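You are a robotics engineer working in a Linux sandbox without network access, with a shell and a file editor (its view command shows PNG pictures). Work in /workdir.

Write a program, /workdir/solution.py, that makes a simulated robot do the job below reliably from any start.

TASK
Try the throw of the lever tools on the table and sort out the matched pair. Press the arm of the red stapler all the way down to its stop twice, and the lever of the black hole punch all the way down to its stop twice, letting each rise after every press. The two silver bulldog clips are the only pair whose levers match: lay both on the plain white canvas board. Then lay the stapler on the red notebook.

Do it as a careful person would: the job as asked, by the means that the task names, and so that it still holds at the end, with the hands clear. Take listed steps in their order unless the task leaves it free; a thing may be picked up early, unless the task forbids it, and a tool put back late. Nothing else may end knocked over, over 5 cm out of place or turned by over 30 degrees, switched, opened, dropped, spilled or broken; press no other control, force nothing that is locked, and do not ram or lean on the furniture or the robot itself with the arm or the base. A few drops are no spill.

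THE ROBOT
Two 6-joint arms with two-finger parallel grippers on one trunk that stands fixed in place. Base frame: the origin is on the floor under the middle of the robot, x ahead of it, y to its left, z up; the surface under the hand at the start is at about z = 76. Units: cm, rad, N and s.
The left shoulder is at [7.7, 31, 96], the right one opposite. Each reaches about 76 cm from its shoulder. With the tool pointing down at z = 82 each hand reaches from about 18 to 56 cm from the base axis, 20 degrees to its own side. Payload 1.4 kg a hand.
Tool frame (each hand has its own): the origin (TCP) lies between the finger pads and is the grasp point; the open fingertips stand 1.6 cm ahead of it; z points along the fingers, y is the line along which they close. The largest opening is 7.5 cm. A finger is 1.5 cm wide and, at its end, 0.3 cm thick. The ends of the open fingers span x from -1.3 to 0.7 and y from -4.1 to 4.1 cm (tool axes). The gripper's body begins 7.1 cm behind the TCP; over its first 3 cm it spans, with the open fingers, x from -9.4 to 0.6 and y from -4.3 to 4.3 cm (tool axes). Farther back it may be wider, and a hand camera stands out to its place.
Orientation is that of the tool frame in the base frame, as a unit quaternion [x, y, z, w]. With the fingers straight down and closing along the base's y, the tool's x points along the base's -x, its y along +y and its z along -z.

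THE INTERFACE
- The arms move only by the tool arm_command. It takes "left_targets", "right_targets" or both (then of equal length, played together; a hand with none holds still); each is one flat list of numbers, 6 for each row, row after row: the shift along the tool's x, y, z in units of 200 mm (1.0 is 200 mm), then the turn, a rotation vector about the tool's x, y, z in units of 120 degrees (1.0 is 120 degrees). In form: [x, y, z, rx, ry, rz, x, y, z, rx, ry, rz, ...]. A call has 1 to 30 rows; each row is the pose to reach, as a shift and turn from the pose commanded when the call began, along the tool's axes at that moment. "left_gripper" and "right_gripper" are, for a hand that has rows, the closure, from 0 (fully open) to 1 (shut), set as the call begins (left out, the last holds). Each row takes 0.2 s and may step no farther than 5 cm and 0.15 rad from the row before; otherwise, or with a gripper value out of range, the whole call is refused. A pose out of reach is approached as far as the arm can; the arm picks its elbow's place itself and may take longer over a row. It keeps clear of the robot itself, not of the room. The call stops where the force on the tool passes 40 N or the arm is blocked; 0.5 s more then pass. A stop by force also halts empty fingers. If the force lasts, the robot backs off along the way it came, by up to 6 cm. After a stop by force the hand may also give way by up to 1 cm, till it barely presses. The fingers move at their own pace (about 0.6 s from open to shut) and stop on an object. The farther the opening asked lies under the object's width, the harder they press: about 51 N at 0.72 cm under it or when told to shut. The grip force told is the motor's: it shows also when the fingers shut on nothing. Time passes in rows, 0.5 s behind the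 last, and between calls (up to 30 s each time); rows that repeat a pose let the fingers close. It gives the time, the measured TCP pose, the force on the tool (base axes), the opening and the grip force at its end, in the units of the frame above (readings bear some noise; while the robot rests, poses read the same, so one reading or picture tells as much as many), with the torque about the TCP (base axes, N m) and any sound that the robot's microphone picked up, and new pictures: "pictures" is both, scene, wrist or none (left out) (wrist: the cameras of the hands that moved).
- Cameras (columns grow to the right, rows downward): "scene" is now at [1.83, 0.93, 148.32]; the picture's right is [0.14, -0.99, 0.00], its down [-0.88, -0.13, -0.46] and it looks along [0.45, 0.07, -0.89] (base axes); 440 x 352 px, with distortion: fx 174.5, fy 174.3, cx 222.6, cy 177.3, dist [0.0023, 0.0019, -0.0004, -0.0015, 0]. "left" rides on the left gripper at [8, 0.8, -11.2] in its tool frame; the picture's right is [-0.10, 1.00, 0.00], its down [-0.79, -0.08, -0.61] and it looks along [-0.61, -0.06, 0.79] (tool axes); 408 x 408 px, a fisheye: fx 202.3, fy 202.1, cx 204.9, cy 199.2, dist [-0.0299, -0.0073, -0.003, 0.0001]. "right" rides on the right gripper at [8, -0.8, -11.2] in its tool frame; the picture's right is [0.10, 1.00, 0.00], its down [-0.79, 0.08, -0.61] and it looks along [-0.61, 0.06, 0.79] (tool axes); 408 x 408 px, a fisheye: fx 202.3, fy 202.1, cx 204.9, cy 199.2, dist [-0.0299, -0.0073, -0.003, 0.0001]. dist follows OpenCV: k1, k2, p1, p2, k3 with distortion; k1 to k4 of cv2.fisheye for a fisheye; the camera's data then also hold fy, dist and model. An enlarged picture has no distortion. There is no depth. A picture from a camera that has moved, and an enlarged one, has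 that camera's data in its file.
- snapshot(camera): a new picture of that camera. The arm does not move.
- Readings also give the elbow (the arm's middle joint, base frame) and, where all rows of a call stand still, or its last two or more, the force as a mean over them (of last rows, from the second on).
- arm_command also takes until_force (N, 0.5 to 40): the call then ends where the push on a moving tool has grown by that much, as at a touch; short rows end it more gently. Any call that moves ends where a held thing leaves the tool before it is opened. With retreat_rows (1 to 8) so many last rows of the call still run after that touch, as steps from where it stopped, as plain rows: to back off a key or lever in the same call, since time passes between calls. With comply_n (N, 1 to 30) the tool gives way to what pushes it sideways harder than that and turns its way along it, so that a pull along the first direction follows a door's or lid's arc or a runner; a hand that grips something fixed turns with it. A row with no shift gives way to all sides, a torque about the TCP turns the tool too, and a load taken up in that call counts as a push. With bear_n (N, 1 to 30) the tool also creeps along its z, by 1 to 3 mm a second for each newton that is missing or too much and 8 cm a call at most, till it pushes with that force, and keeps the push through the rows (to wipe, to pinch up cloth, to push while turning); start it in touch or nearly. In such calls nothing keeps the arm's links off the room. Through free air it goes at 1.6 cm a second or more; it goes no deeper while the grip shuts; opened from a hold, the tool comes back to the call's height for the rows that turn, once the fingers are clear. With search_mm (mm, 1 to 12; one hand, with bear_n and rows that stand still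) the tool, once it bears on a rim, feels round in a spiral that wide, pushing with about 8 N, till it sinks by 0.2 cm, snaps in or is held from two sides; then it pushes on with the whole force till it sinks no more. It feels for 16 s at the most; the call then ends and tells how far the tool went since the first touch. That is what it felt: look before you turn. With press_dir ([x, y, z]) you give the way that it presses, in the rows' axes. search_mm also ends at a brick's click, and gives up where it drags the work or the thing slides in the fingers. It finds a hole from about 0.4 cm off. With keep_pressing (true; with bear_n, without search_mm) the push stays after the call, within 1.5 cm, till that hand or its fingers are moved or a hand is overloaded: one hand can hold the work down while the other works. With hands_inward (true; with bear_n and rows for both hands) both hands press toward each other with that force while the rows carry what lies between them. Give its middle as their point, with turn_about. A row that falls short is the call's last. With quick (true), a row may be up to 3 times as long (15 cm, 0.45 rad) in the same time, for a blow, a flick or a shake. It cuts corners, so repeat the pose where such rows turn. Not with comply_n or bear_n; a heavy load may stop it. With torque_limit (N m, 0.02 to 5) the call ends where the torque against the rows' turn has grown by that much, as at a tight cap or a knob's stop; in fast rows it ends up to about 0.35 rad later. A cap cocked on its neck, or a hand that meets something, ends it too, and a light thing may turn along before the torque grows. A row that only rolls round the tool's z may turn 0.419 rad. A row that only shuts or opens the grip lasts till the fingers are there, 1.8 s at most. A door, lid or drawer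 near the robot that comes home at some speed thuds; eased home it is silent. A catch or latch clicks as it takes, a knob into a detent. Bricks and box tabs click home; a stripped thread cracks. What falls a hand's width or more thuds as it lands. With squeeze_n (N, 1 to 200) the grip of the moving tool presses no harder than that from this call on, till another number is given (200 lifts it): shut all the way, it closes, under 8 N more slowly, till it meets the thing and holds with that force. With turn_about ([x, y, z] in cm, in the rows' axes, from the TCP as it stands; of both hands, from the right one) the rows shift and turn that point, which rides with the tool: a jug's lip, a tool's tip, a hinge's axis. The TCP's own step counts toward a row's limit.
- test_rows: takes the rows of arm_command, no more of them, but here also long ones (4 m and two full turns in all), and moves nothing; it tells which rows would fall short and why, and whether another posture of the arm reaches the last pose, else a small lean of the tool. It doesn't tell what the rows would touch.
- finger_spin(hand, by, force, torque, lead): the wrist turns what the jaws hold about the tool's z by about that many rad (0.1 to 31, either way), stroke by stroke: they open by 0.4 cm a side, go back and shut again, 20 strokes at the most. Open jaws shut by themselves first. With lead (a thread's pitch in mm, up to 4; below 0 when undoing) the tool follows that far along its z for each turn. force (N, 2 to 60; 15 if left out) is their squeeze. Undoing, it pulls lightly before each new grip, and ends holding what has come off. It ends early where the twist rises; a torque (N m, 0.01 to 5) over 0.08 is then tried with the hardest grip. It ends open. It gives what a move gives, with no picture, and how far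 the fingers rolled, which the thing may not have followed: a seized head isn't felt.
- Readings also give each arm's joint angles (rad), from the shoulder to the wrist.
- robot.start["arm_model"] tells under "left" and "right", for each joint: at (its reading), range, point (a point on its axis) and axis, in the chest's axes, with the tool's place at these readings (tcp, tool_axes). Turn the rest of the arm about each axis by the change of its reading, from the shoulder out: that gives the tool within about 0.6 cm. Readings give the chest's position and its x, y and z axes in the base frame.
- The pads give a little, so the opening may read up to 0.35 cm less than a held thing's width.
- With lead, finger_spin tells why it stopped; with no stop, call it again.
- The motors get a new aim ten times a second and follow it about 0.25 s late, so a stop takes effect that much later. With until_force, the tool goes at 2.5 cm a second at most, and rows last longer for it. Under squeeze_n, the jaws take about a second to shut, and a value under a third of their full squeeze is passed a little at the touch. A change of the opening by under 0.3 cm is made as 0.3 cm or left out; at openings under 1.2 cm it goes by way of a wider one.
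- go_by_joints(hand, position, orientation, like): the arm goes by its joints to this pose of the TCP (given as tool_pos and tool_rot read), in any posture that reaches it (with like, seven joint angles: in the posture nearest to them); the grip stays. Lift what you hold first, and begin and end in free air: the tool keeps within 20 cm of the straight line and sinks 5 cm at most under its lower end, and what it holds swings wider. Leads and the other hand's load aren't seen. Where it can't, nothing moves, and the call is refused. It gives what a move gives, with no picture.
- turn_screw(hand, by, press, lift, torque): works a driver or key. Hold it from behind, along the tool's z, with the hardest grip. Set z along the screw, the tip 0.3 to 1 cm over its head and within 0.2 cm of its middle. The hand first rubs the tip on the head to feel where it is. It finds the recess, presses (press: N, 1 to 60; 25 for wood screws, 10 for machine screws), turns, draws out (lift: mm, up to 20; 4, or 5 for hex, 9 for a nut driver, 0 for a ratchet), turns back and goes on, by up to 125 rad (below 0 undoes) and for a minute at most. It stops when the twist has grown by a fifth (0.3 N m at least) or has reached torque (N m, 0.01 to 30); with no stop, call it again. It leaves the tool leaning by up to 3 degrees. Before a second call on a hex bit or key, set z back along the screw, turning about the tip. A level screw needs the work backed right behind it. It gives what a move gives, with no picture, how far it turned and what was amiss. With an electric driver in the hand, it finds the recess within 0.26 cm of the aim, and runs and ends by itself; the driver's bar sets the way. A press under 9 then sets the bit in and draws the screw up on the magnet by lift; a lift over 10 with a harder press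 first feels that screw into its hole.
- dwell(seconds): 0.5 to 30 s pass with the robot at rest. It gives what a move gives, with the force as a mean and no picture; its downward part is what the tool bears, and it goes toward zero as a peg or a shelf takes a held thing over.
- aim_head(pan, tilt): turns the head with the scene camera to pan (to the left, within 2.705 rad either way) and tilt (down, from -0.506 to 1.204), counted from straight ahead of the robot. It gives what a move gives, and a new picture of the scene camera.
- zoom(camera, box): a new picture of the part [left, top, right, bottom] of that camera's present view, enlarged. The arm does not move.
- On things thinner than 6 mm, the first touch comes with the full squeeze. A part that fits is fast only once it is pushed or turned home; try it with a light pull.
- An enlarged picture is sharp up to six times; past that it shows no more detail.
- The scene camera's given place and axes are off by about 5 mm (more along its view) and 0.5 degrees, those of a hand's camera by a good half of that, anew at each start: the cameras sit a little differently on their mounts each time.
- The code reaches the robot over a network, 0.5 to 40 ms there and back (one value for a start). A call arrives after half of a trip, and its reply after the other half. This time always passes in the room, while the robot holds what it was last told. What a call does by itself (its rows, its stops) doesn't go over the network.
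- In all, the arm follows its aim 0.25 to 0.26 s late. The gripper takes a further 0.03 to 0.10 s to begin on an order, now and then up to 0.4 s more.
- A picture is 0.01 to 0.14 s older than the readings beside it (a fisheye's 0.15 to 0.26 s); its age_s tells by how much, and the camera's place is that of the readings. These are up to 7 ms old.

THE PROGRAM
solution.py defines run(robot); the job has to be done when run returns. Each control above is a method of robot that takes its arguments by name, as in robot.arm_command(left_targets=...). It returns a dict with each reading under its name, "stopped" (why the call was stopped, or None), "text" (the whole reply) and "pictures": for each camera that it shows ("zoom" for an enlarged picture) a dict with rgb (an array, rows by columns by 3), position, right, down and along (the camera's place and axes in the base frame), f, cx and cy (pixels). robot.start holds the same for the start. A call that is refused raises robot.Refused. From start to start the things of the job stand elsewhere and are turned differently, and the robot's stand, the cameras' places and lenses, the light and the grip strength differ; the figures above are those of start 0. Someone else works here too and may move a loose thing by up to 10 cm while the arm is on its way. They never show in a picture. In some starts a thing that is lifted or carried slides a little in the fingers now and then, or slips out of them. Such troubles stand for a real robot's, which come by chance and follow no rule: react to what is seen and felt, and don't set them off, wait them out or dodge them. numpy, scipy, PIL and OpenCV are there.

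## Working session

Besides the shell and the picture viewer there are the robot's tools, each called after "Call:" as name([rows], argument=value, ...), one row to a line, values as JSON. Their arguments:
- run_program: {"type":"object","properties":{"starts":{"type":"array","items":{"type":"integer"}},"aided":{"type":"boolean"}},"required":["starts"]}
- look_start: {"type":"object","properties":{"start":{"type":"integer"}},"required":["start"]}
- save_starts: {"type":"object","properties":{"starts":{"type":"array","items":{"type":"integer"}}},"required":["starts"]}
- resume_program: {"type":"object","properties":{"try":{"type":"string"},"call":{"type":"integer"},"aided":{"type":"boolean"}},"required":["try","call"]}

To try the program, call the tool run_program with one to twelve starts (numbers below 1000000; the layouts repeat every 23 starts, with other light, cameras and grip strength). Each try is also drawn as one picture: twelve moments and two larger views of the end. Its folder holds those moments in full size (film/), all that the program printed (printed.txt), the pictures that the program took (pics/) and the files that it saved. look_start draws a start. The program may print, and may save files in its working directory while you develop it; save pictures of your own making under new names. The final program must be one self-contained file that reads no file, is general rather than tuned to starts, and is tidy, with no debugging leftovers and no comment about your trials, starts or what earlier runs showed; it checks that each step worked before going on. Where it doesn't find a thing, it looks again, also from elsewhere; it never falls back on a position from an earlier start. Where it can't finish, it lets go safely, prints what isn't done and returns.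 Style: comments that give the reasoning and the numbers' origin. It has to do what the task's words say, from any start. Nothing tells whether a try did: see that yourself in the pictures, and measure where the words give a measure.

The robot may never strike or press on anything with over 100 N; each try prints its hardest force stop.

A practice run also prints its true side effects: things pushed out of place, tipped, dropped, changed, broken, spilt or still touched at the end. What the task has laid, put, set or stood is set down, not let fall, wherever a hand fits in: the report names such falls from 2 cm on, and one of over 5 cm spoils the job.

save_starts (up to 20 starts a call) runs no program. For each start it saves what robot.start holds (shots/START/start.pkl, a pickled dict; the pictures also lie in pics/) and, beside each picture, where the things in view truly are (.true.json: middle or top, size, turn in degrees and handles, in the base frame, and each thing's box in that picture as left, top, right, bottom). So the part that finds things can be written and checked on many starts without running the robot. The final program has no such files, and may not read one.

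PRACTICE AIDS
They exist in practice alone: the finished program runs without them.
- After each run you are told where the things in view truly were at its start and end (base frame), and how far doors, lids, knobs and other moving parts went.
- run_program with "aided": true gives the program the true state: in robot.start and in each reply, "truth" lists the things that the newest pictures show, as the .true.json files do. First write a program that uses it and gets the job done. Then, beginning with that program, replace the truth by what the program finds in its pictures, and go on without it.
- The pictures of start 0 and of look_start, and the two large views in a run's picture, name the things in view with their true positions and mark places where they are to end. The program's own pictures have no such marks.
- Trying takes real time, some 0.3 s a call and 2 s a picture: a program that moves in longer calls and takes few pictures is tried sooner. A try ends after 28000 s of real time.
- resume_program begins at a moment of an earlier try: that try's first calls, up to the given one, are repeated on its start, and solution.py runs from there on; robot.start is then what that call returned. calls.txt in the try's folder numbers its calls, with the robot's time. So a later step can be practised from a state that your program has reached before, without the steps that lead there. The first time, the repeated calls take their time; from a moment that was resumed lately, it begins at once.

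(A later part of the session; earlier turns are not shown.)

```bash
cd /workdir; cat src/5_plan.py
```

```text
# ---------------------------------------------------------------- planning

# The hand travels with its lowest point 3 cm over the tallest thing, the punch.
TRAVEL = TABLE + 12.5
# From this far over a grasp or a lever, the hand camera checks the thing a last time.
HOVER = 4.5
# The tool's point that goes to a lever: the middle of the shut fingertips.
FINGERTIP = np.array([-0.3, 0, 1.6])

# Where a lever is pressed (the thing's own x), its height there at rest and at its stop
# (9 and 16 degrees about hinges 11 and 6.5 cm away), and the push to be reached. The
# springs alone take 6 and 14 N.
LEVERS = {"stapler": (-4.8, 5.65, 3.95, 14.0), "hole punch": (-3.4, 7.1, 4.9, 23.0)}

# How things are held: the thing's own point, how far behind the fingertips it sits, the width
# there, the shifts along the thing and the tilts to choose from, and a cost.
HOLDS = [
    # A clip by its two ends, which leaves its lever alone.
    dict(kind="clip", point=(0.7, 0, 0.95), depth=0.6, width=5.1, shifts=(0,),
         tilts=(0, -0.2, 0.15, 0.3, 0.45, 0.6), cost=0),
    # Where there is no room for that, by the ring of the handle that stands up.
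    dict(kind="clip", point=(-0.6, 0, 2.85), depth=0.7, width=1.7, shifts=(0,), tilts=(0, 0.2, 0.4), cost=5),
    # The stapler by the sides of its arm: so the camera has room when the hand tilts to reach far.
    dict(kind="stapler", point=(0.5, 0, 4.0), depth=1.6, width=3.6, shifts=(0, -1.5, 1.5, -3, 3),
         tilts=(0, 0.3, 0.5, 0.62, 0.72, 0.8, 0.87), cost=0),
]
# Heights to carry things at. The lowest clears the board or notebook even if the thing slides
# down in the fingers; one that slips out shouldn't fall more than 5 cm.
CARRY = {"clip": (2.2, 3.2, 4.5, 7.0, 9.5), "stapler": (4.0, 4.6, 7.0, 9.5)}
# To let go, the fingers open by this much.
RELEASE = 1.6


class Obstacles:
    """The distance to the nearest thing on the table, on a grid of half a cm."""

    def __init__(self, table, things, without=None):
        heights = np.zeros(MAP_SIZE, np.float32)
        known = np.zeros(MAP_SIZE, bool)
        for kind, poses in things.items():
            for pose in poses:
                base = 0.0 if kind in TARGETS else support(things, pose)
                known |= cover(table, kind, pose, base)
                for _, corners in SHAPES[kind] if pose is not without and kind != "board" else ():
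                    part = np.zeros(MAP_SIZE, np.float32)
                    paint(part, project(table.cam, placed(corners * (1, 1, 0), pose)), base + corners[:, 2].max())
                    heights = np.maximum(heights, part)
        # Any other sizeable red or dark patch may be a paint tube or the like, 3 cm high.
        other = (np.maximum(table.colour["red"], table.colour["dark"]) > 0.5) & shrink(table.seen, 6) & ~grow(known, 6)
        self.things = self.distances(heights)
        self.clutter = self.distances(3.0 * grow(shrink(other, 6), 6))

    @staticmethod
    def distances(heights):
        filled = heights[::3, ::3, None] > np.arange(0.25, 14, 0.5)
        if not filled.any():
            return np.full(filled.shape, 20.0)
        return ndimage.distance_transform_edt(~filled, 0.5) - 0.25

    def clearance(self, points):
        """The least distance of points (..., n, 3) from anything. Clutter is only a guess, so
        it never counts as a certain collision."""
        cell = np.rint(np.stack([MAP_X[1] - points[..., 0], MAP_Y[1] - points[..., 1],
                                 points[..., 2] - TABLE - 0.25], -1) * 2).astype(int)
        cell = tuple(np.moveaxis(np.clip(cell, 0, np.array(self.things.shape) - 1), -1, 0))
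        return np.minimum(self.things[cell], np.maximum(self.clutter[cell], 0.6)).min(-1)

    def room(self, pose, points):
        """The clearance of the hand at these poses; its camera has to clear the table too."""
        camera = carried(HAND_CAMERA, pose)[..., 2].min(-1) - TABLE
        return np.minimum(self.clearance(carried(points, pose)), camera)


def strain(margin):
    """The cost of a joint margin: none from 0.3 rad on, forbidding under 0.04."""
    return np.where(margin < 0.04, np.inf, 4 * ramp(margin, 0.3, 0.04) ** 2)


def crowding(room):
    """The cost of a clearance: none from 2 cm on, forbidding under 0.3."""
    return np.where(room < 0.3, np.inf, 6 * ramp(room, 2.0, 0.3) ** 2)


def approach(pose):
    """The way down to a pose: at travel height, and at the hover."""
    hover = raised(pose, HOVER, 0.4)
    return raised(hover, np.maximum(TRAVEL - hover[..., 2], 0.5), 0.4), hover


def hand_pose(arm, point, pad, yaw, tilt):
    """The poses at which the tool's point pad is at point."""
    pose = np.stack(np.broadcast_arrays(*np.moveaxis(point, -1, 0), yaw, tilt), -1).astype(float)
    pose[..., :3] -= tool_axes(pose) @ np.asarray(pad, float)
    return arm.unwound(pose)


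def reach_cost(arm, pose, hand):
    return strain(np.min([arm.margin(p, hand) for p in (pose, *approach(pose))], 0))


def press_pose(arm, kind, thing, turned, tilt):
    """The shut fingertips just touching the lever; tilted, they touch with their rear corner."""
    x, height = LEVERS[kind][:2]
    return hand_pose(arm, placed((x, 0, height), thing) + np.multiply.outer(np.sin(tilt), UP),
                     FINGERTIP, thing[2] + turned, tilt)


def wariness(failures, arm, turned, tilt):
    """The cost of ways (the arm, the hand's turn against the thing, its tilt) that are like
    ones that have failed."""
    return sum(0.4 + (np.cos(turned - old_turned) > 0.9) * (0.6 + 1.5 * (np.abs(tilt - old_tilt) < 0.1))
               for old_arm, old_turned, old_tilt in failures if old_arm is arm)


def plan_press(arms, kind, thing, obstacles, failures):
    """Returns the arm, and the hand's turn against the thing and its tilt."""
    turned, tilt = np.mgrid[0:2 * np.pi:np.pi / 12, 0:0.7:0.13].reshape(2, -1)
    options = []
    for arm in arms:
        pose = press_pose(arm, kind, thing, turned, tilt)
        # Upright is best; so is the fingertips' 2 cm edge lying across the lever.
        cost = (reach_cost(arm, pose, hand_points(0)) + crowding(obstacles.room(raised(pose, -2.5), hand_points(0)))
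                + 5 * tilt + 0.7 * np.abs(np.cos(turned)) + wariness(failures, arm, turned, tilt)
                + 0.02 * np.hypot(*(thing - arm.root)[:2]))
        options += zip(cost, [arm] * len(cost), turned, tilt)
    for cost, arm, turned, tilt in sorted(options, key=lambda option: option[0])[:60]:
        pose = press_pose(arm, kind, thing, turned, tilt)
        # At the stop the command lies up to 7 cm under the point of first touch.
        if np.isfinite(cost) and arm.reaches(*approach(pose), raised(pose, -7)):
            return arm, turned, tilt
    raise Setback(f"no hand reaches the {kind}")


class Grasp:
    """One way to hold a thing: with which arm, which way round, where and how tilted."""

    def __init__(self, arm, hold, flip, shift, tilt):
        self.arm, self.flip, self.tilt = arm, flip, tilt
        self.kind, self.width = hold["kind"], hold["width"]
        self.cost = hold["cost"] + 2 * tilt ** 2 + 0.5 * abs(shift)
        self.pad = FINGERTIP - hold["depth"] * UP
        # Closer to its hinge, the stapler's arm is lower.
        self.point = np.array(hold["point"]) + shift * np.array([1, 0, -0.12])
        pose = self.pose(np.zeros(3), 0.0)
        self.parts = [(corners + TABLE * UP - pose[:3]) @ tool_axes(pose) for _, corners in SHAPES[self.kind]]
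        # The corners of the parts, and points between them, stand for the thing in collisions.
        self.points = np.concatenate([share * part + (1 - share) * np.roll(part, 2, 0)
                                      for part in self.parts for share in (1, 0.67, 0.33)])

    def pose(self, thing, base):
        """The hand's poses for a thing at poses (..., 3) on a surface base over the table."""
        point = spin(self.point, thing[..., 2]) + np.stack(np.broadcast_arrays(
            thing[..., 0], thing[..., 1], TABLE + base), -1)
        return hand_pose(self.arm, point, self.pad, thing[..., 2] + self.flip, self.tilt)

    def pick_cost(self, pose, obstacles):
        """The cost of taking the thing at these poses of the hand, and the opening to come with.
        Wide open, the fingers forgive most; where room is scarce they come narrower."""
        openings = np.minimum(self.width + np.array([3.9 if self.kind == "stapler" else 2.4, 1.6, 1.0]), 7.5)
        descent = np.linspace(pose, approach(pose)[1], 4)
        costs = np.array([extra + reach_cost(self.arm, pose, hand) + crowding(obstacles.room(descent, hand).min(0))
                          for extra, hand in zip((0, 0.7, 2), map(hand_points, openings))])
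        return self.cost + costs.min(0), openings[costs.argmin(0)]

    def best_berths(self, spots, costs, base, obstacles):
        """The cheapest few places among spots to set the thing down, as (cost, spot)."""
        ends, hand = self.pose(spots, base), hand_points(self.width + RELEASE)
        # The bare geometry sorts out most poses; only the best of the rest get the full check.
        angles = self.arm.solve(ends[:, :3], tool_axes(ends))[0]
        rough = costs + strain(np.minimum(angles - JOINT_LOW, JOINT_HIGH - angles).min(-1) + 0.05)
        few = np.argsort(rough)[:np.isfinite(rough).sum()]
        # The thing's own clearance is taken above the notebook that it is laid on.
        crowded = crowding(obstacles.clearance(carried(self.points, ends[few]) + 2 * UP * (base > 1)))
        order = np.argsort(rough[few] + crowded)[:150]
        few = few[order]
        total = costs[few] + crowded[order] + reach_cost(self.arm, ends[few], hand) + crowding(
            obstacles.room(ends[few], hand))
        return [(total[i], spots[few[i]]) for i in np.argsort(total)[:12:2] if np.isfinite(total[i])]


def all_grasps(arms, kind):
    return [Grasp(arm, hold, flip, shift, tilt) for hold in HOLDS if hold["kind"] == kind for arm in arms
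            for flip in (0, np.pi) for shift in hold["shifts"] for tilt in hold["tilts"]]


def footprint(kind, pose):
    return spin(FOOTPRINTS[kind], pose[..., None, 2]) + pose[..., None, :2]


def lies_on(kind, pose, target, target_pose):
    """A clip has to be wholly on the board; the stapler may jut out a little at one end."""
    return inset(footprint(kind, pose), target, target_pose).min() > {"clip": -0.1, "stapler": -2.8}[kind]


def berths(kind, target, target_pose, other):
    """Poses for a thing on its target, and their costs. other: a clip that is yet to come."""
    (half_x, half_y), _ = TARGETS[target]
    local = np.mgrid[-half_x + 2:half_x - 1.9, -half_y + 2:half_y - 1.9:0.8, 0:2 * np.pi:np.pi / 12].reshape(3, -1).T
    poses = spin(local, target_pose[2]) + target_pose
    inside = inset(footprint(kind, poses), target, target_pose).min(-1)
    cost = 1.5 * (2 - np.minimum(inside, 2)) + 3 * np.maximum(0.5 - inside, 0) + 0.05 * np.hypot(*local.T[:2])
    cost[inside < {"clip": 0.5, "stapler": -2.0}[kind]] = np.inf
    if other is not None:
        # The first clip keeps to one half of the board, best the one far from the second.
        lengthwise = footprint(kind, local)[..., 1] * np.sign(local[:, 1:2])
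        cost += np.where(lengthwise.min(-1) < 0.9, 20, 0) - 0.15 * np.hypot(*(poses - other).T[:2])
    return poses[np.isfinite(cost)], cost[np.isfinite(cost)] - cost.min()


def among(things, spot):
    """Between the things of the job the table is bare; farther out there is clutter, or no table."""
    hull = cv2.convexHull(np.array([pose[:2] for poses in things.values() for pose in poses], np.float32))
    return cv2.pointPolygonTest(hull, tuple(spot[:2]), True) > -3


def plan_route(grasp, start, end, obstacles, things):
    """The cheapest level way between two hand poses: low, so that a thing that slips doesn't
    fall far, and round what is in the way. Returns the cost and the poses to pass."""
    hand = hand_points(grasp.width)
    points = np.r_[hand, grasp.points]
    across = spin(np.r_[(end - start)[:2], 0], np.pi / 2)
    across = np.r_[across / (np.linalg.norm(across) + 1e-6), 0, 0]
    level = grasp.pose(np.zeros(3), 0.0)[2]
    best = np.inf, None
    for height in CARRY[grasp.kind]:
        first, last = raised(start, level + height - start[2]), raised(end, level + height - end[2])
        for detour in (0, 4, -4, 8, -8, 13, -13):
            cost = 0.3 * height + 4 * (height > 5) + 0.1 * abs(detour)
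            middle = grasp.arm.unwound((first + last) / 2 + detour * across)
            if cost >= best[0] or (detour and not among(things, middle)):
                continue
            path = np.r_[np.linspace(first, middle, 16), np.linspace(middle, last, 16)]
            cost += strain(grasp.arm.margin(path, hand).min()) + crowding(obstacles.room(path, points).min())
            if cost < best[0]:
                best = cost, (first, middle, last)
    return best


def plan_transfer(grasps, thing, spots, costs, base, obstacles, things, failures):
    """The best way to bring a thing to one of spots, on a surface of height base. Returns its
    cost and (grasp, opening, spot, route), which is None if there is no way."""
    options, floor = [], support(things, thing)
    for grasp in grasps:
        start = grasp.pose(thing, floor)
        cost, opening = grasp.pick_cost(start, obstacles)
        if np.isfinite(cost):
            cost += wariness(failures, grasp.arm, grasp.flip, grasp.tilt)
            turning = 0.15 * np.abs(grasp.pose(spots, base)[:, 3] - start[3])
            options += [(cost + extra, grasp, opening, spot)
                        for extra, spot in grasp.best_berths(spots, costs + turning, base, obstacles)]
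    plans = []
    for cost, grasp, opening, spot in sorted(options, key=lambda option: option[0])[:60]:
        if len(plans) < 8 or cost < min(plan[0] for plan in plans):
            extra, route = plan_route(grasp, grasp.pose(thing, floor), grasp.pose(spot, base), obstacles, things)
            if route:
                plans.append((cost + extra, (grasp, opening, spot, route)))
    for cost, (grasp, opening, spot, route) in sorted(plans, key=lambda plan: plan[0]):
        start, end = grasp.pose(thing, floor), grasp.pose(spot, base)
        if grasp.arm.reaches(*approach(start), start, *route, raised(end, -0.5), *approach(end)[::-1]):
            DEBUG("plan", grasp.kind, cost, grasp.arm.name, grasp.width, grasp.flip, grasp.point, grasp.tilt, opening, spot.round(2), np.round(route, 1).tolist())
            return cost, (grasp, opening, spot, route)
    return np.inf, None


def stopovers(grasps, spots, costs, base, obstacles, things):
    """Poses on the bare table where a thing can be put down and taken anew, by the other hand
    or at another tilt, and the cost of going on from each to one of spots."""
    kind = grasps[0].kind
    places = [place for place in np.mgrid[26:60:2.5, -25:26:2.5].reshape(2, -1).T if among(things, place)]
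    poses = np.array([(*place, yaw) for place in places for yaw in np.arange(0, 2 * np.pi, np.pi / 6)])
    # Points all over the thing's underside have to keep 1.5 cm from everything.
    underside = np.concatenate([share * footprint(kind, poses) + (1 - share) * poses[:, None, :2]
                                for share in (1, 0.67, 0.33)], 1)
    free = obstacles.clearance(np.insert(underside, 2, TABLE + 0.3, -1)) > 1.5
    free &= (inset(underside, "board", things["board"][0]) < -1.5).all(-1)
    poses, onward = poses[free], np.full(free.sum(), np.inf)
    finishes = [(grasp.cost + cost, cost, grasp) for grasp in grasps
                for cost, _ in grasp.best_berths(spots, costs, base, obstacles)[:1]]
    for _, cost, grasp in sorted(finishes, key=lambda finish: finish[0])[:8]:
        onward = np.minimum(onward, cost + grasp.pick_cost(grasp.pose(poses, 0.0), obstacles)[0])
    return poses[np.isfinite(onward)], onward[np.isfinite(onward)]


def plan_laying(arms, kind, thing, target, other, obstacles, things, failures):
    """The next move toward laying a thing on its target: (grasp, opening, spot, route)."""
    grasps, base = all_grasps(arms, kind), TARGETS[target][1]
    spots, costs = berths(kind, target, things[target][0], other)
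    cost, plan = plan_transfer(grasps, thing, spots, costs, base, obstacles, things, failures)
    # A second pick is worth it only if the direct way is impossible or very tight.
    if cost > 10:
        halfway = stopovers(grasps, spots, costs, base, obstacles, things)
        relay_cost, relay = plan_transfer(grasps, thing, *halfway, 0.0, obstacles, things, failures)
        if relay_cost + 4 < cost:
            plan = relay
    if plan is None:
        raise Setback(f"no hand can bring the {kind} to the {target}")
    return plan
```

```bash
cd /workdir; cat src/6_job.py dev/dbg.py dev/build.sh
```

```text
# ---------------------------------------------------------------- the job

class Job:
    def __init__(self, robot):
        self.robot = robot
        self.hands = [Hand(name, robot) for name in ("left", "right")]
        self.table, self.things = None, {}
        self.presses = {"stapler": 0, "hole punch": 0}
        # The ways in which each kind of thing has been taken on without success.
        self.failures = {kind: [] for kind in SHAPES}

    # -- looking

    def withdraw(self, hand):
        """Up from the things, then aside, out of the head camera's way."""
        aside = np.array([24, 43 * hand.side, TABLE + 21, 0.4 * hand.side, 0.15])
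        if np.abs(hand.aim - aside).max() < 2.5:
            return
        if hand.aim[2] < TRAVEL - 0.5:
            self.try_moves(hand, raised(hand.aim, TRAVEL - hand.aim[2], 0.4), pace=2)
        self.try_moves(hand, aside, rest=1, opening=7.5)
        hand.resync()

    @staticmethod
    def try_moves(hand, pose, **options):
        """A move that may fall short at a joint's end; it is then taken up from there."""
        for _ in range(3):
            try:
                return hand.move(pose, **options)
            except Setback as trouble:
                DEBUG("try_moves", trouble)

    def survey(self, pan=0.0, tilt=1.0):
        """Maps the table with the head camera and finds the things on it."""
        for hand in self.hands:
            self.withdraw(hand)
        whole = self.robot.aim_head(pan=pan, tilt=tilt)["pictures"]["scene"]
        tiles, size = [], whole["rgb"].shape[1::-1]
        for xs in ((MAP_X[0] + 2, 52), (47, MAP_X[1])):
            for ys in ((MAP_Y[0] + 2, 3), (-3, MAP_Y[1] - 2)):
                corners = np.clip(project(whole, [(x, y, TABLE) for x in xs for y in ys]), 0, size)
                box = np.r_[np.floor(corners.min(0)), np.ceil(corners.max(0))].astype(int)
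                tiles.append(self.robot.zoom(camera="scene", box=box.tolist())["pictures"]["zoom"])
        self.table = make_map(whole, tiles)
        self.things = find_things(self.table, self.things)
        DEBUG("things", {k: np.round(v, 2).tolist() for k, v in self.things.items()})
        DEBUG_VIEW(self.table, [(k, p, 0 if k in TARGETS else support(self.things, p)) for k, v in self.things.items() for p in v])

    def look_from_above(self, hand, y=12.0, yaw=0.0):
        hand.move(np.array([36, y * hand.side, TABLE + 16, yaw * hand.side, 0.1]), rest=2, opening=7.5, picture=True)
        return hand.look(self.table)

    def find(self, *kinds):
        """Surveys the table; what is missing is sought again with the hands' cameras."""
        def missing():
            return [kind for kind in kinds if len(self.things[kind]) < (2 if kind == "clip" else 1)]

        self.survey()
        for hand in self.hands:
            if not hand.sightings:
                self.look_from_above(hand)
                self.withdraw(hand)
        if missing():
            self.survey(pan=0.25, tilt=0.9)
        for hand, y, yaw in [(hand, *place) for place in ((22, 0.0), (8, -0.9)) for hand in self.hands]:
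            if not missing():
                return
            found = find_things(self.look_from_above(hand, y, yaw).top_down(), {})
            self.withdraw(hand)
            for kind in missing():
                new = [pose for pose in found[kind]
                       if all(np.hypot(*(pose - old)[:2]) > 3 for old in self.things[kind])]
                self.things[kind] = (self.things[kind] + new)[:2 if kind == "clip" else 1]
        if missing():
            raise Setback("can't find the " + " or the ".join(missing()))

    def confirm(self, view, kind, pose, base):
        """The thing's pose from close by. Raises if it is no longer where it was seen."""
        likeness, seen = refine(view, kind, pose, base)
        DEBUG("confirm", kind, round(likeness, 2), (seen - pose).round(2))
        DEBUG_VIEW(view, [(kind, pose, base), (kind, seen, base)])
        if likeness < FOUND - 0.1 or np.hypot(*(seen - pose)[:2]) > 1.2 or abs(seen[2] - pose[2]) > 0.2:
            raise Setback(f"the {kind} is not where it was")
        return seen

    def come_over(self, hand, pose, opening, kind, thing):
        """Brings the hand to the hover over pose, and returns the thing's pose seen from there."""
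        high, hover = approach(pose)
        hand.move(high, opening=opening)
        hand.move(hover, pace=1.5, rest=2, picture=True)
        return self.confirm(hand.look(self.table), kind, thing, support(self.things, thing))

    # -- pressing

    def press_twice(self, kind):
        thing = self.things[kind][0]
        obstacles = Obstacles(self.table, self.things, without=thing)
        hand, turned, tilt = plan_press(self.hands, kind, thing, obstacles, self.failures[kind])
        DEBUG("press plan", hand.name, turned, tilt)
        self.failures[kind].append((hand, turned, tilt))
        base = support(self.things, thing)
        while self.presses[kind] < 2:
            pose = raised(press_pose(hand, kind, thing, turned, tilt), base)
            thing = self.come_over(hand, pose, 0, kind, thing)
            self.press(hand, kind, raised(press_pose(hand, kind, thing, turned, tilt), base))
        self.failures[kind].clear()

    def press(self, hand, kind, touch):
        """One stroke down to the stop and up again. The arm is a spring of about 4 N/cm, so
        the command goes on, a cm at a time, until more force brings no more travel."""
        _, top, bottom, firm = LEVERS[kind]
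        ready = raised(touch, 1.2)
        hand.move(ready, pace=1.0, rest=1)
        hand.settle(ready)
        try:
            stroke = []
            for depth in np.arange(1.0, 15.0):
                hand.move(raised(touch, -depth), pace=0.6, rest=2)
                offset, force = hand.position() - touch[:3], hand.push()
                stroke.append((force, -offset[2]))
                if -offset[2] > top - bottom + 1.2 or np.hypot(*offset[:2]) > 2.0:
                    raise Setback(f"the fingers missed the {kind}'s lever")
                # At the stop, 4 N more move the hand by under 0.25 cm; on the spring alone
                # they move it by 0.7 cm or more.
                lighter = [travel for push, travel in stroke if push < force - 4]
                if force > firm and lighter and stroke[-1][1] - lighter[-1] < 0.35:
                    DEBUG("stroke", np.round(stroke, 2).tolist())
                    if stroke[-1][1] < top - bottom - 1.0:
                        raise Setback(f"the {kind}'s lever stopped too early")
                    self.presses[kind] += 1
                    return
                if force > 33:
                    break
            raise Setback(f"the {kind}'s lever didn't reach its stop")
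        finally:
            # Slowly up and off the lever, which rises under the fingers.
            hand.move(raised(touch, 2.0), pace=1.2, rest=2)

    # -- carrying

    def transfer(self, kind, thing, target, other=None):
        obstacles = Obstacles(self.table, self.things, without=thing)
        grasp, opening, spot, route = plan_laying(self.hands, kind, thing, target, other, obstacles,
                                                  self.things, self.failures[kind])
        base = support(self.things, spot)
        hand, floor = grasp.arm, support(self.things, thing)
        self.failures[kind].append((hand, grasp.flip, grasp.tilt))
        seen = self.come_over(hand, grasp.pose(thing, floor), opening, kind, thing)
        start = grasp.pose(seen, floor)
        self.pick(grasp, start, opening)
        lifted, middle, over = raised(start, route[0][2] - start[2]), *route[1:]
        try:
            hand.move(lifted, pace=1.0, rest=1)
            hand.settle(lifted, 0.4)
            hand.move(middle, over, pace=1.8, rest=2, picture=True)
            self.check_held(grasp)
            view = hand.look(self.table, grasp.parts)
            if base:
                self.confirm(view, target, self.things[target][0], 0.0)
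            self.set_down(grasp, grasp.pose(spot, base))
        except Setback:
            # The way just come is known to be free; the thing goes back until all is seen anew.
            if self.holds(grasp):
                if np.hypot(*(hand.aim - over)[:2]) < np.hypot(*(middle - over)[:2]):
                    self.try_moves(hand, middle, pace=1.8)
                self.try_moves(hand, lifted, pace=1.8, rest=1)
                self.set_down(grasp, start)
            raise
        self.failures[kind].clear()
        self.things[kind] = [spot if pose is thing else pose for pose in self.things[kind]]

    def pick(self, grasp, pose, opening):
        hand = grasp.arm
        # The last correction sideways is made before the fingers are beside the thing.
        near = raised(pose, 2.2, 0.4)
        hand.move(near, pace=1.0, rest=1)
        hand.settle(near, 0.25)
        hand.move(pose, pace=0.7, rest=1)
        hand.settle(pose, 0.3)
        hand.grip(0)
        DEBUG("gripped", hand.opening())
        if not self.holds(grasp):
            hand.grip(opening)
            raise Setback(f"the fingers didn't get the {grasp.kind} squarely")

    @staticmethod
    def holds(grasp):
        return abs(grasp.arm.opening() - grasp.width) < 0.7

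    def check_held(self, grasp):
        if not self.holds(grasp):
            raise Setback(f"the {grasp.kind} has slipped out")

    def set_down(self, grasp, pose):
        """The thing may have slid down in the fingers, so the hand goes down by feel. Friction
        alone reads up to 3.5 N; it takes about 15 N to work the stapler by this grip."""
        hand = grasp.arm
        hand.settle(raised(pose, hand.aim[2] - pose[2]), 0.3)
        for height in np.arange(hand.aim[2] - pose[2] - 0.5, -1.6, -0.5):
            hand.move(raised(pose, height), pace=0.6, rest=2)
            if hand.push() > 4.5 or (height < 0 and hand.position()[2] < pose[2]):
                break
        self.check_held(grasp)
        hand.grip(grasp.width + RELEASE)
        hand.move(approach(pose)[1], pace=1.0)

    # -- the order of the steps

    def next_step(self):
        """Looks, and does the first step that is still open. Returns False if there is none."""
        for kind, count in self.presses.items():
            if count < 2:
                self.find(kind)
                self.press_twice(kind)
                return True
        self.find("clip", "board", "stapler", "notebook")
        board, notebook, stapler = (self.things[kind][0] for kind in ("board", "notebook", "stapler"))
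        loose = [clip for clip in self.things["clip"] if not lies_on("clip", clip, "board", board)]
        if loose:
            loose.sort(key=lambda clip: np.hypot(*(clip - board)[:2]))
            self.transfer("clip", loose[0], "board", *loose[1:])
        elif not lies_on("stapler", stapler, "notebook", notebook):
            self.transfer("stapler", stapler, "notebook")
        else:
            return False
        return True


def run(robot):
    job = Job(robot)
    for _ in range(12):
        try:
            if not job.next_step():
                print("Done.")
                return
        except Setback as trouble:
            print("Setback:", trouble)
            DEBUG("SETBACK", trouble)
    print("Not done.")


# ---- development harness
import pickle as _pk, time as _tm, traceback as _tb
_LOG = []
def DEBUG(*a):
    with open('log.txt', 'a') as f: print(len(_LOG), *a, file=f)
def DEBUG_VIEW(V, items):
    im = (np.clip(V.colours * [180, 140, 100], 0, 255) * (.55 + .45 * V.seen[..., None])).astype(np.uint8)[..., ::-1].copy()
    for i, (k, p, b) in enumerate(items):
        cv2.drawContours(im, cv2.findContours(cover(V, k, p, b).astype(np.uint8), 0, 2)[0], -1, (255, 0, 0) if len(items) == 2 and i == 0 else (0, 255, 0), 1)
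    if len(items) == 2: _pk.dump((dict(V.cam, rgb=None), V.colours.astype(np.float16), V.seen, items), open('w%03d.pkl' % len(_LOG), 'wb'))
    cv2.imwrite('v%03d.jpg' % len(_LOG), im)
class _Rec:
    def __init__(s, r): s._r = r; s.start = r.start; s.Refused = r.Refused
    def __getattr__(s, n):
        def f(**k):
            o = getattr(s._r, n)(**k); _LOG.append((n, k, o)); return o
        return f
_run = run
def run(robot):
    np.set_printoptions(suppress=True, linewidth=250)
    try: _run(_Rec(robot))
    finally: _pk.dump((robot.start, _LOG), open('log.pkl', 'wb'))
cd /workdir; cat src/[1-6]_*.py > dev/sol.py; cat dev/sol.py dev/dbg.py > solution.py
```

Call:
run_program(starts=[1,11,5], aided=true)

```text
start 1: the program ran to its end; ended at 290 s after 211 calls; force stops 0; side effects: none; picture: runs/013_start1/film.png
truly, at the start (base frame, cm): stapler arm middle [40.9, 10.9, 80.2], turned to -0.0 degrees (shut 0.0, open 9.0); hole punch lever middle [36.9, -23.0, 81.8], turned to -0.0 degrees (shut 0.0, open 16.0); bulldog clip middle [34.4, 14.1, 76.8], turned -55.0 degrees; white canvas board middle [31.6, -7.6, 76.1], turned -66.0 degrees; bulldog clip middle [28.1, -21.2, 76.8], turned -169.0 degrees; stapler middle [40.9, 11.0, 77.7], turned -90.0 degrees; spare journal middle [58.6, -12.9, 76.7], turned -92.0 degrees; clip lever middle [26.9, -21.5, 77.3], turned to -31.0 degrees (shut -31.0, open 30.0); hole punch middle [38.0, -23.0, 78.0], turned -90.0 degrees; clip lever middle [35.1, 13.2, 77.3], turned to -31.0 degrees (shut -31.0, open 30.0); wide flat brush middle [54.7, -29.1, 76.7], turned 0.0 degrees; large white paint tube middle [52.8, 61.6, 77.3], turned -91.0 degrees; ribbon offcut middle [52.3, 22.1,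 76.2], its own corners [[50.5, 23.8, 76.2], [52.8, 19.9, 76.2], [54.1, 20.5, 76.2], [51.8, 24.3, 76.2]], 100% lying open; large yellow paint tube middle [52.8, 68.4, 77.3], turned -90.0 degrees; white mixing dish middle [63.5, 42.0, 77.7], turned -90.0 degrees; nozzle cap middle [62.2, 61.4, 78.2], turned -91.0 degrees
truly, at the end (base frame, cm): stapler arm middle [40.8, 10.7, 80.2], turned to -0.0 degrees (shut 0.0, open 9.0); hole punch lever middle [37.3, -23.0, 81.8], turned to -0.0 degrees (shut 0.0, open 16.0); bulldog clip middle [34.4, 14.1, 76.8], turned -55.0 degrees; white canvas board middle [31.6, -7.6, 76.1], turned -66.0 degrees; bulldog clip middle [28.9, -8.8, 77.1], turned -151.0 degrees; stapler middle [40.9, 10.9, 77.7], turned -90.0 degrees; spare journal middle [58.6, -12.9, 76.7], turned -92.0 degrees; clip lever middle [27.9, -9.4, 77.6], turned to -31.0 degrees (shut -31.0, open 30.0); hole punch middle [38.4, -23.0, 78.0], turned -90.0 degrees; clip lever middle [35.1, 13.2, 77.3], turned to -31.0 degrees (shut -31.0, open 30.0); wide flat brush middle [54.7, -29.1, 76.7], turned 0.0 degrees; ribbon offcut middle [52.3, 22.1, 76.2], its own corners [[50.5, 23.8, 76.2], [52.8, 19.9, 76.2], [54.1, 20.5, 76.2], [51.8, 24.3, 76.2]], 100% lying open; large white paint tube middle [52.8, 61.6, 77.3], turned -91.0 degrees; wide flat brush bristles middle [66.2, -29.2, 76.6], turned to 0.1 degrees (shut -45.0, open 45.0); large pink paint tube middle [63.2, 13.7, 77.4], turned -82.0 degrees
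truly, parts that move: stapler arm turns from 0 (shut) to 9 (open) degrees: -0 at the start, -0 to 9 on the way, -0 at the end; hole punch lever turns from 0 (shut) to 16 (open) degrees: -0 at the start, -0 to 16 on the way, -0 at the end; clip lever turns from -31 (shut) to 30 (open) degrees: -31 at the start, -31 to -31 on the way, -31 at the end; clip lever turns from -31 (shut) to 30 (open) degrees: -31 at the start, -31 to -31 on the way, -31 at the end; wide flat brush bristles turns from -45 (shut) to 45 (open) degrees: 0.1 at the start, 0.1 to 0.1 on the way, 0.1 at the end; clip lever turns from -31 (shut) to 30 (open) degrees: -31 at the start, -31 to -31 on the way, -31 at the end; clip lever turns from -31 (shut) to 30 (open) degrees: -31 at the start, -31 to -31 on the way, -31 at the end; clip lever turns from -31 (shut) to 30 (open) degrees: -31 at the start, -31 to -31 on the way, -31 at the end
Setback: the right hand is held up by something
Setback: the right hand is held up by something
Setback: the right hand is held up by something
Setback: the right hand is held up by something
Setback: the right hand is held up by something
Setback: the right hand is held up by something
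Setback: the right hand is held up by something
Setback: the right hand is held up by something
Setback: the right hand is held up by something
Not done.

start 11: the program ran to its end; ended at 137 s after 306 calls; force stops 0; side effects: none; picture: runs/013_start11/film.png
truly, at the start (base frame, cm): stapler arm middle [37.0, 20.4, 80.2], turned to -0.0 degrees (shut 0.0, open 9.0); hole punch lever middle [36.9, -18.0, 81.8], turned to -0.0 degrees (shut 0.0, open 16.0); bulldog clip middle [21.2, 9.8, 76.8], turned 89.0 degrees; white canvas board middle [39.5, -0.1, 76.2], turned 0.0 degrees; bulldog clip middle [24.0, -16.9, 76.8], turned -2.0 degrees; stapler middle [36.9, 20.3, 77.7], turned 39.0 degrees; spare journal middle [57.3, -6.5, 76.7], turned 19.0 degrees; clip lever middle [25.2, -16.9, 77.3], turned to -31.0 degrees (shut -31.0, open 30.0); hole punch middle [38.0, -18.0, 78.0], turned -90.0 degrees; clip lever middle [21.2, 11.0, 77.3], turned to -31.0 degrees (shut -31.0, open 30.0); ribbon offcut middle [52.3, 27.1, 76.2], its own corners [[50.5, 28.8, 76.2], [52.8, 24.9, 76.2], [54.1, 25.5, 76.2], [51.8, 29.3, 76.2]], 100% lying open; wide flat brush middle [54.7, -24.1, 76.7], turned 0.0 degrees; large pink paint tube middle [63.2, 18.7, 77.4], turned -82.0 degrees; large peach paint tube middle [63.6, 24.0, 77.4], turned -90.0 degrees; tube cap middle [69.3, 15.8, 77.9], turned 100.0 degrees
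truly, at the end (base frame, cm): stapler arm middle [37.0, 20.4, 80.2], turned to -0.0 degrees (shut 0.0, open 9.0); hole punch lever middle [37.0, -18.0, 81.8], turned to -0.0 degrees (shut 0.0, open 16.0); bulldog clip middle [21.2, 9.8, 76.8], turned 89.0 degrees; white canvas board middle [39.5, -0.1, 76.2], turned 0.0 degrees; bulldog clip middle [24.0, -16.9, 76.8], turned -2.0 degrees; stapler middle [36.9, 20.3, 77.7], turned 39.0 degrees; spare journal middle [57.3, -6.5, 76.7], turned 19.0 degrees; clip lever middle [25.2, -16.9, 77.3], turned to -31.0 degrees (shut -31.0, open 30.0); hole punch middle [38.0, -18.0, 78.0], turned -90.0 degrees; ribbon offcut middle [52.3, 27.1, 76.2], its own corners [[50.5, 28.8, 76.2], [52.8, 24.9, 76.2], [54.1, 25.5, 76.2], [51.8, 29.3, 76.2]], 100% lying open; clip lever middle [21.2, 11.0, 77.3], turned to -31.0 degrees (shut -31.0, open 30.0); wide flat brush middle [54.7, -24.1, 76.7], turned 0.0 degrees; large white paint tube middle [52.8, 66.6, 77.3], turned -91.0 degrees; white mixing dish middle [63.5, 47.0, 77.7], turned -90.0 degrees
truly, parts that move: stapler arm turns from 0 (shut) to 9 (open) degrees: -0 at the start, -0 to 9 on the way, -0 at the end; hole punch lever turns from 0 (shut) to 16 (open) degrees: -0 at the start, -0 to 16 on the way, -0 at the end; clip lever turns from -31 (shut) to 30 (open) degrees: -31 at the start, -31 to -31 on the way, -31 at the end; clip lever turns from -31 (shut) to 30 (open) degrees: -31 at the start, -31 to -31 on the way, -31 at the end; wide flat brush bristles turns from -45 (shut) to 45 (open) degrees: 0.1 at the start, 0.1 to 0.1 on the way, 0.1 at the end
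Setback: no hand can bring the clip to the board
Setback: no hand can bring the clip to the board
Setback: no hand can bring the clip to the board
Setback: no hand can bring the clip to the board
Setback: no hand can bring the clip to the board
Setback: no hand can bring the clip to the board
Setback: no hand can bring the clip to the board
Setback: no hand can bring the clip to the board
Setback: no hand can bring the clip to the board
Setback: no hand can bring the clip to the board
Not done.

start 5: the program ran to its end; ended at 282 s after 176 calls; force stops 0; side effects: none; picture: runs/013_start5/film.png
truly, at the start (base frame, cm): stapler arm middle [33.2, 12.8, 80.1], turned to -0.0 degrees (shut 0.0, open 9.0); hole punch lever middle [63.6, -18.5, 81.8], turned to -0.0 degrees (shut 0.0, open 16.0); bulldog clip middle [38.2, 0.4, 76.8], turned 100.0 degrees; white canvas board middle [45.4, -12.0, 76.1], turned 130.0 degrees; bulldog clip middle [50.1, -21.9, 76.8], turned -12.0 degrees; stapler middle [33.4, 12.7, 77.6], turned 162.0 degrees; spare journal middle [71.7, 1.4, 76.7], turned 150.0 degrees; clip lever middle [38.0, 1.6, 77.3], turned to -31.0 degrees (shut -31.0, open 30.0); ribbon offcut middle [42.6, 24.4, 76.2], its own corners [[40.1, 24.3, 76.2], [44.5, 23.2, 76.2], [45.0, 24.5, 76.2], [40.7, 25.5, 76.2]], 100% lying open; large peach paint tube middle [52.8, 30.1, 77.4], turned -45.0 degrees; large pink paint tube middle [56.2, 26.1, 77.4], turned -37.0 degrees; white mixing dish middle [36.4, 46.3, 77.7], turned -45.0 degrees; tube cap middle [62.6, 28.4, 77.9], turned 145.0 degrees; hole punch middle [64.3, -17.7, 78.0], turned -45.0 degrees
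truly, at the end (base frame, cm): stapler arm middle [71.0, 1.0, 81.5], turned to -0.0 degrees (shut 0.0, open 9.0); hole punch lever middle [63.8, -18.4, 81.8], turned to -0.0 degrees (shut 0.0, open 16.0); bulldog clip middle [47.6, -9.8, 77.1], turned 40.0 degrees; white canvas board middle [45.0, -11.5, 76.1], turned 130.0 degrees; bulldog clip middle [42.7, -13.8, 77.1], turned 40.0 degrees; stapler middle [71.2, 1.1, 79.0], turned -148.0 degrees; spare journal middle [71.7, 1.4, 76.7], turned 150.0 degrees; large white paint tube middle [15.0, 52.6, 77.3], turned -46.0 degrees; grey mixing dish middle [31.1, 53.7, 77.7], turned -45.0 degrees; white mixing dish middle [36.4, 46.3, 77.7], turned -45.0 degrees; nozzle cap middle [21.7, 59.1, 78.2], turned -46.0 degrees; large yellow paint tube middle [10.2, 57.4, 77.3], turned -45.0 degrees; nozzle cap middle [16.8, 64.1, 78.2], turned -45.0 degrees; green mixing dish middle [27.9, 64.0, 77.7], turned -45.0 degrees; large blue paint tube middle [5.4, 62.2, 77.3], turned -44.0 degrees; brown board card middle [44.9, 54.8, 76.1], turned -53.0 degrees
truly, parts that move: stapler arm turns from 0 (shut) to 9 (open) degrees: -0 at the start, -0 to 9 on the way, -0 at the end; hole punch lever turns from 0 (shut) to 16 (open) degrees: -0 at the start, -0 to 16 on the way, -0 at the end; clip lever turns from -31 (shut) to 30 (open) degrees: -31 at the start, -31 to -31 on the way, -31 at the end; clip lever turns from -31 (shut) to 30 (open) degrees: -31 at the start, -31 to -31 on the way, -31 at the end; clip lever turns from -31 (shut) to 30 (open) degrees: -31 at the start, -31 to -31 on the way, -31 at the end; clip lever turns from -31 (shut) to 30 (open) degrees: -31 at the start, -31 to -31 on the way, -31 at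 the end; clip lever turns from -31 (shut) to 30 (open) degrees: -31 at the start, -31 to -31 on the way, -31 at the end; clip lever turns from -31 (shut) to 30 (open) degrees: -31 at the start, -31 to -31 on the way, -31 at the end
Done.
```

```bash
cd /workdir; grep -v " fit " runs/013_start1/log.txt | cut -c1-250 | sed -n '55,135p'
```

```text
49 register right [-0.01  0.16  0.05 -0.06 -0.05  0.28]
49 confirm hole punch 0.91 [0.   0.   0.02]
50 move right 94.0 [ 35.63 -22.23  85.9    1.57   0.  ] err [-0.05 -0.14  0.05] F [0.4, 0.9, 1.7] w 0.0 None  []
51 move right 95.7 [ 35.63 -22.23  83.7    1.57   0.  ] err [-0.17 -0.11  0.85] F [-0.5, 0.2, 6.9] w 0.0 None  []
52 move right 97.0 [ 35.63 -22.23  82.7    1.57   0.  ] err [-0.45 -0.1   1.25] F [-0.7, 0.6, 9.6] w 0.0 None  []
53 move right 98.4 [ 35.63 -22.23  81.7    1.57   0.  ] err [-0.62 -0.11  1.65] F [-1.5, 0.6, 13.1] w 0.0 None  []
54 move right 99.7 [ 35.63 -22.23  80.7    1.57   0.  ] err [-0.7  -0.11  2.33] F [-3.4, 1.1, 18.2] w 0.0 None thud []
55 move right 101.0 [ 35.63 -22.23  79.7    1.57   0.  ] err [-0.71 -0.1   3.28] F [-5.1, 1.2, 26.9] w 0.0 None  []
55 stroke [[7.02, 0.15], [10.1, 0.75], [13.21, 1.35], [19.48, 1.67], [26.42, 1.72]]
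56 move right 103.2 [ 35.63 -22.23  86.7    1.57   0.  ] err [-0.07 -0.02  0.11] F [0.2, 0.0, -2.5] w 0.0 None  []
57 move right 103.9 [ 35.63 -22.23  88.5    1.57   0.  ] err [-0.13 -0.12  0.15] F [-0.8, 0.5, -3.3] w 0.0 None  []
58 move right 109.0 [ 24.   -43.    97.    -0.4    0.15] err [0.06 0.2  0.24] F [-1.1, 1.0, -2.1] w 7.48 None  []
63 things {'notebook': [[59.77, -12.1, 1.53]], 'board': [[32.63, -6.41, 1.99]], 'hole punch': [[39.03, -21.93, 0.0]], 'stapler': [[42.1, 12.03, 4.71]], 'clip': [[28.98, -20.07, 3.36], [35.42, 15.44, 5.31]]}
64 test_rows every row is in reach
64 plan clip 4.282211091286048 right 5.1 3.141592653589793 [0.7  0.   0.95] 0.15 7.5 [29.61 -7.75  3.56] [[27.9, -20.3, 81.1, 0.2, 0.2], [28.2, -14.3, 81.1, 0.3, 0.2], [28.6, -8.2, 81.1, 0.4, 0.2]]
65 move right 113.5 [ 27.24 -20.45  88.5    0.21   0.15] err [-0.12 -0.09 -0.11] F [-3.3, -2.3, -2.0] w 7.48 None  []
66 move right 115.4 [ 27.6  -20.37  82.39   0.21   0.15] err [-0.13  0.02 -0.22] F [0.3, 0.3, 1.4] w 7.48 None  []
66 register right [-0.23  0.14 -0.26  0.08 -0.44 -0.01]
66 confirm clip 0.72 [0. 0. 0.]
67 move right 117.6 [ 27.73 -20.34  80.09   0.21   0.15] err [-0.02 -0.14 -0.08] F [-0.8, 0.6, 2.3] w 7.48 None  []
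68 move right 119.1 [ 27.86 -20.31  77.89   0.21   0.15] err [-0.48 -0.22  0.3 ] F [-2.7, 0.6, 8.4] w 7.45 None  []
68 SETBACK the right hand is held up by something
69 move right 120.8 [ 27.24 -20.45  88.5    0.21   0.15] err [-0.02 -0.23  0.23] F [-0.1, -0.2, -2.5] w 7.48 None  []
70 move right 123.6 [ 24.   -43.    97.    -0.4    0.15] err [-0.24  0.08 -0.01] F [-3.2, 4.1, -3.4] w 7.48 None  []
75 things {'notebook': [[59.77, -12.1, 1.53]], 'board': [[32.63, -6.41, 1.99]], 'hole punch': [[39.03, -21.93, 0.0]], 'stapler': [[42.1, 12.03, 4.71]], 'clip': [[28.98, -20.07, 3.36], [35.42, 15.44, 5.31]]}
76 test_rows every row is in reach
76 plan clip 6.779714198028906 right 5.1 3.141592653589793 [0.7  0.   0.95] 0.15 7.5 [29.61 -7.75  3.56] [[27.9, -20.3, 81.1, 0.2, 0.2], [28.2, -14.3, 81.1, 0.3, 0.2], [28.6, -8.2, 81.1, 0.4, 0.2]]
77 move right 128.1 [ 27.24 -20.45  88.5    0.21   0.15] err [-0.22  0.04  0.25] F [-5.0, -3.4, -1.6] w 7.48 None  []
78 move right 130.1 [ 27.6  -20.37  82.39   0.21   0.15] err [-0.07  0.11  0.31] F [0.0, -0.3, 2.3] w 7.48 None  []
78 register right [-0.01  0.03 -0.01 -0.07  0.01  0.13]
78 confirm clip 0.74 [0. 0. 0.]
79 move right 132.5 [ 27.73 -20.34  80.09   0.21   0.15] err [-0.02 -0.04 -0.13] F [0.0, 0.0, 1.5] w 7.48 None  []
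80 move right 134.0 [ 27.86 -20.31  77.89   0.21   0.15] err [-0.43 -0.05  0.38] F [-2.8, 2.9, 7.9] w 7.45 None  []
81 move right 135.0 [ 27.86 -20.31  77.89   0.21   0.15] err [-0.49 -0.06  0.07] F [-3.8, 2.2, 8.0] w 7.45 None  []
82 move right 135.9 [ 27.86 -20.31  77.89   0.21   0.15] err [-0.41 -0.05  0.02] F [-6.5, 0.8, 9.2] w 7.45 None  []
82 SETBACK the right hand is held up by something
83 move right 137.6 [ 27.24 -20.45  88.5    0.21   0.15] err [ 0.5   0.11 -0.41] F [-0.2, -0.1, -3.1] w 7.48 None  []
84 move right 140.4 [ 24.   -43.    97.    -0.4    0.15] err [ 0.04  0.15 -0.65] F [-2.0, 2.8, -2.1] w 7.48 None  []
89 things {'notebook': [[59.77, -12.1, 1.53]], 'board': [[32.63, -6.41, 1.99]], 'hole punch': [[39.03, -22.03, 0.0]], 'stapler': [[42.1, 12.03, 4.71]], 'clip': [[28.98, -20.07, 3.36], [35.42, 15.44, 5.31]]}
90 test_rows every row is in reach
90 plan clip 9.279714198028906 right 5.1 3.141592653589793 [0.7  0.   0.95] 0.15 7.5 [29.61 -7.75  3.56] [[27.9, -20.3, 81.1, 0.2, 0.2], [28.2, -14.3, 81.1, 0.3, 0.2], [28.6, -8.2, 81.1, 0.4, 0.2]]
91 move right 144.9 [ 27.24 -20.45  88.5    0.21   0.15] err [-0.42 -0.2  -0.02] F [-0.9, -1.2, 0.2] w 7.48 None  []
92 move right 146.8 [ 27.6  -20.37  82.39   0.21   0.15] err [-0.38  0.08  0.2 ] F [0.0, -1.2, 1.6] w 7.48 None  []
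92 register right [ 0.01 -0.01 -0.   -0.01  0.05 -0.09]
92 confirm clip 0.73 [0. 0. 0.]
93 move right 149.2 [ 27.73 -20.34  80.09   0.21   0.15] err [ 0.05 -0.06  0.  ] F [-0.1, 0.6, 1.6] w 7.48 None  []
94 move right 150.8 [ 27.86 -20.31  77.89   0.21   0.15] err [-0.31 -0.08  0.39] F [-2.4, 2.3, 7.3] w 7.45 None  []
95 move right 151.7 [ 27.86 -20.31  77.89   0.21   0.15] err [-0.39 -0.09  0.1 ] F [-5.2, 2.2, 9.3] w 7.45 None  []
95 SETBACK the right hand is held up by something
96 move right 153.5 [ 27.24 -20.45  88.5    0.21   0.15] err [ 0.36 -0.03 -0.16] F [0.4, -1.7, -3.5] w 7.48 None  []
97 move right 156.2 [ 24.   -43.    97.    -0.4    0.15] err [-0.45 -0.   -0.57] F [-1.5, 1.9, -0.9] w 7.48 None  []
102 things {'notebook': [[59.77, -12.1, 1.53]], 'board': [[32.63, -6.41, 1.99]], 'hole punch': [[39.03, -22.03, 0.0]], 'stapler': [[42.1, 12.03, 4.71]], 'clip': [[28.98, -20.07, 3.36], [35.42, 15.44, 5.31]]}
103 test_rows every row is in reach
103 plan clip 11.779714198028906 right 5.1 3.141592653589793 [0.7  0.   0.95] 0.15 7.5 [29.61 -7.75  3.56] [[27.9, -20.3, 81.1, 0.2, 0.2], [28.2, -14.3, 81.1, 0.3, 0.2], [28.6, -8.2, 81.1, 0.4, 0.2]]
104 test_rows every row is in reach
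104 plan clip 11.5603843415099 right 5.1 3.141592653589793 [0.7  0.   0.95] 0.15 7.5 [ 26.   -20.     3.14] [[27.9, -20.3, 80.1, 0.2, 0.2], [26.4, -20.2, 80.1, 0.1, 0.2], [24.9, -20.0, 80.1, 0.0, 0.2]]
105 move right 161.6 [ 27.24 -20.45  88.5    0.21   0.15] err [-0.15  0.15  0.33] F [-2.6, -1.9, -1.8] w 7.48 None  []
106 move right 163.5 [ 27.6  -20.37  82.39   0.21   0.15] err [0.25 0.25 0.5 ] F [1.2, 0.3, 2.3] w 7.48 None  []
106 register right [-0.04 -0.03 -0.03  0.07 -0.13  0.12]
106 confirm clip 0.75 [0. 0. 0.]
107 move right 165.8 [ 27.73 -20.34  80.09   0.21   0.15] err [-0.05  0.02 -0.02] F [-0.5, -0.3, 3.0] w 7.48 None  []
108 move right 167.4 [ 27.86 -20.31  77.89   0.21   0.15] err [-0.49 -0.03  0.33] F [-2.3, 0.7, 7.8] w 7.45 None  []
109 move right 168.3 [ 27.86 -20.31  77.89   0.21   0.15] err [-0.54 -0.03  0.01] F [-2.4, 0.8, 8.8] w 7.45 None  []
109 SETBACK the right hand is held up by something
110 move right 170.0 [ 27.24 -20.45  88.5    0.21   0.15] err [ 0.34 -0.07 -0.38] F [-1.1, 0.5, -2.9] w 7.48 None  []
111 move right 172.8 [ 24.   -43.    97.    -0.4    0.15] err [-0.27 -0.26 -0.39] F [-2.1, 1.7, -2.0] w 7.48 None  []
116 things {'notebook': [[59.77, -12.1, 1.53]], 'board': [[32.63, -6.41, 1.99]], 'hole punch': [[39.03, -22.03, 0.0]], 'stapler': [[42.1, 12.03, 4.71]], 'clip': [[28.98, -20.07, 3.36], [35.42, 15.44, 5.31]]}
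117 test_rows every row is in reach
117 plan clip 14.279714198028906 right 5.1 3.141592653589793 [0.7  0.   0.95] 0.15 7.5 [29.61 -7.75  3.56] [[27.9, -20.3, 81.1, 0.2, 0.2], [28.2, -14.3, 81.1, 0.3, 0.2], [28.6, -8.2, 81.1, 0.4, 0.2]]
118 test_rows every row is in reach
118 plan clip 14.0603843415099 right 5.1 3.141592653589793 [0.7  0.   0.95] 0.15 7.5 [ 26.   -20.     3.14] [[27.9, -20.3, 80.1, 0.2, 0.2], [26.4, -20.2, 80.1, 0.1, 0.2], [24.9, -20.0, 80.1, 0.0, 0.2]]
119 move right 178.1 [ 27.24 -20.45  88.5    0.21   0.15] err [-0.21  0.35  0.02] F [-2.6, -2.6, -0.8] w 7.48 None  []
120 move right 180.0 [ 27.6  -20.37  82.39   0.21   0.15] err [-0.1   0.39 -0.03] F [0.7, 1.0, 1.6] w 7.48 None  []
120 register right [-0.    0.   -0.   -0.05  0.01  0.05]
120 confirm clip 0.73 [0. 0. 0.]
121 move right 182.3 [ 27.73 -20.34  80.09   0.21   0.15] err [ 0.17 -0.09  0.06] F [-0.3, 0.5, 1.3] w 7.48 None  []
122 move right 183.9 [ 27.86 -20.31  77.89   0.21   0.15] err [-0.26 -0.13  0.44] F [-2.7, 0.4, 7.7] w 7.45 None  []
123 move right 184.8 [ 27.86 -20.31  77.89   0.21   0.15] err [-0.4  -0.13  0.05] F [-3.7, 1.3, 10.1] w 7.45 None  []
123 SETBACK the right hand is held up by something
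124 move right 186.5 [ 27.24 -20.45  88.5    0.21   0.15] err [ 0.41  0.08 -0.22] F [-1.7, -0.8, -4.1] w 7.48 None  []
125 move right 189.3 [ 24.   -43.    97.    -0.4    0.15] err [-0.32 -0.02 -0.46] F [-1.2, 1.8, -0.6] w 7.48 None  []
```

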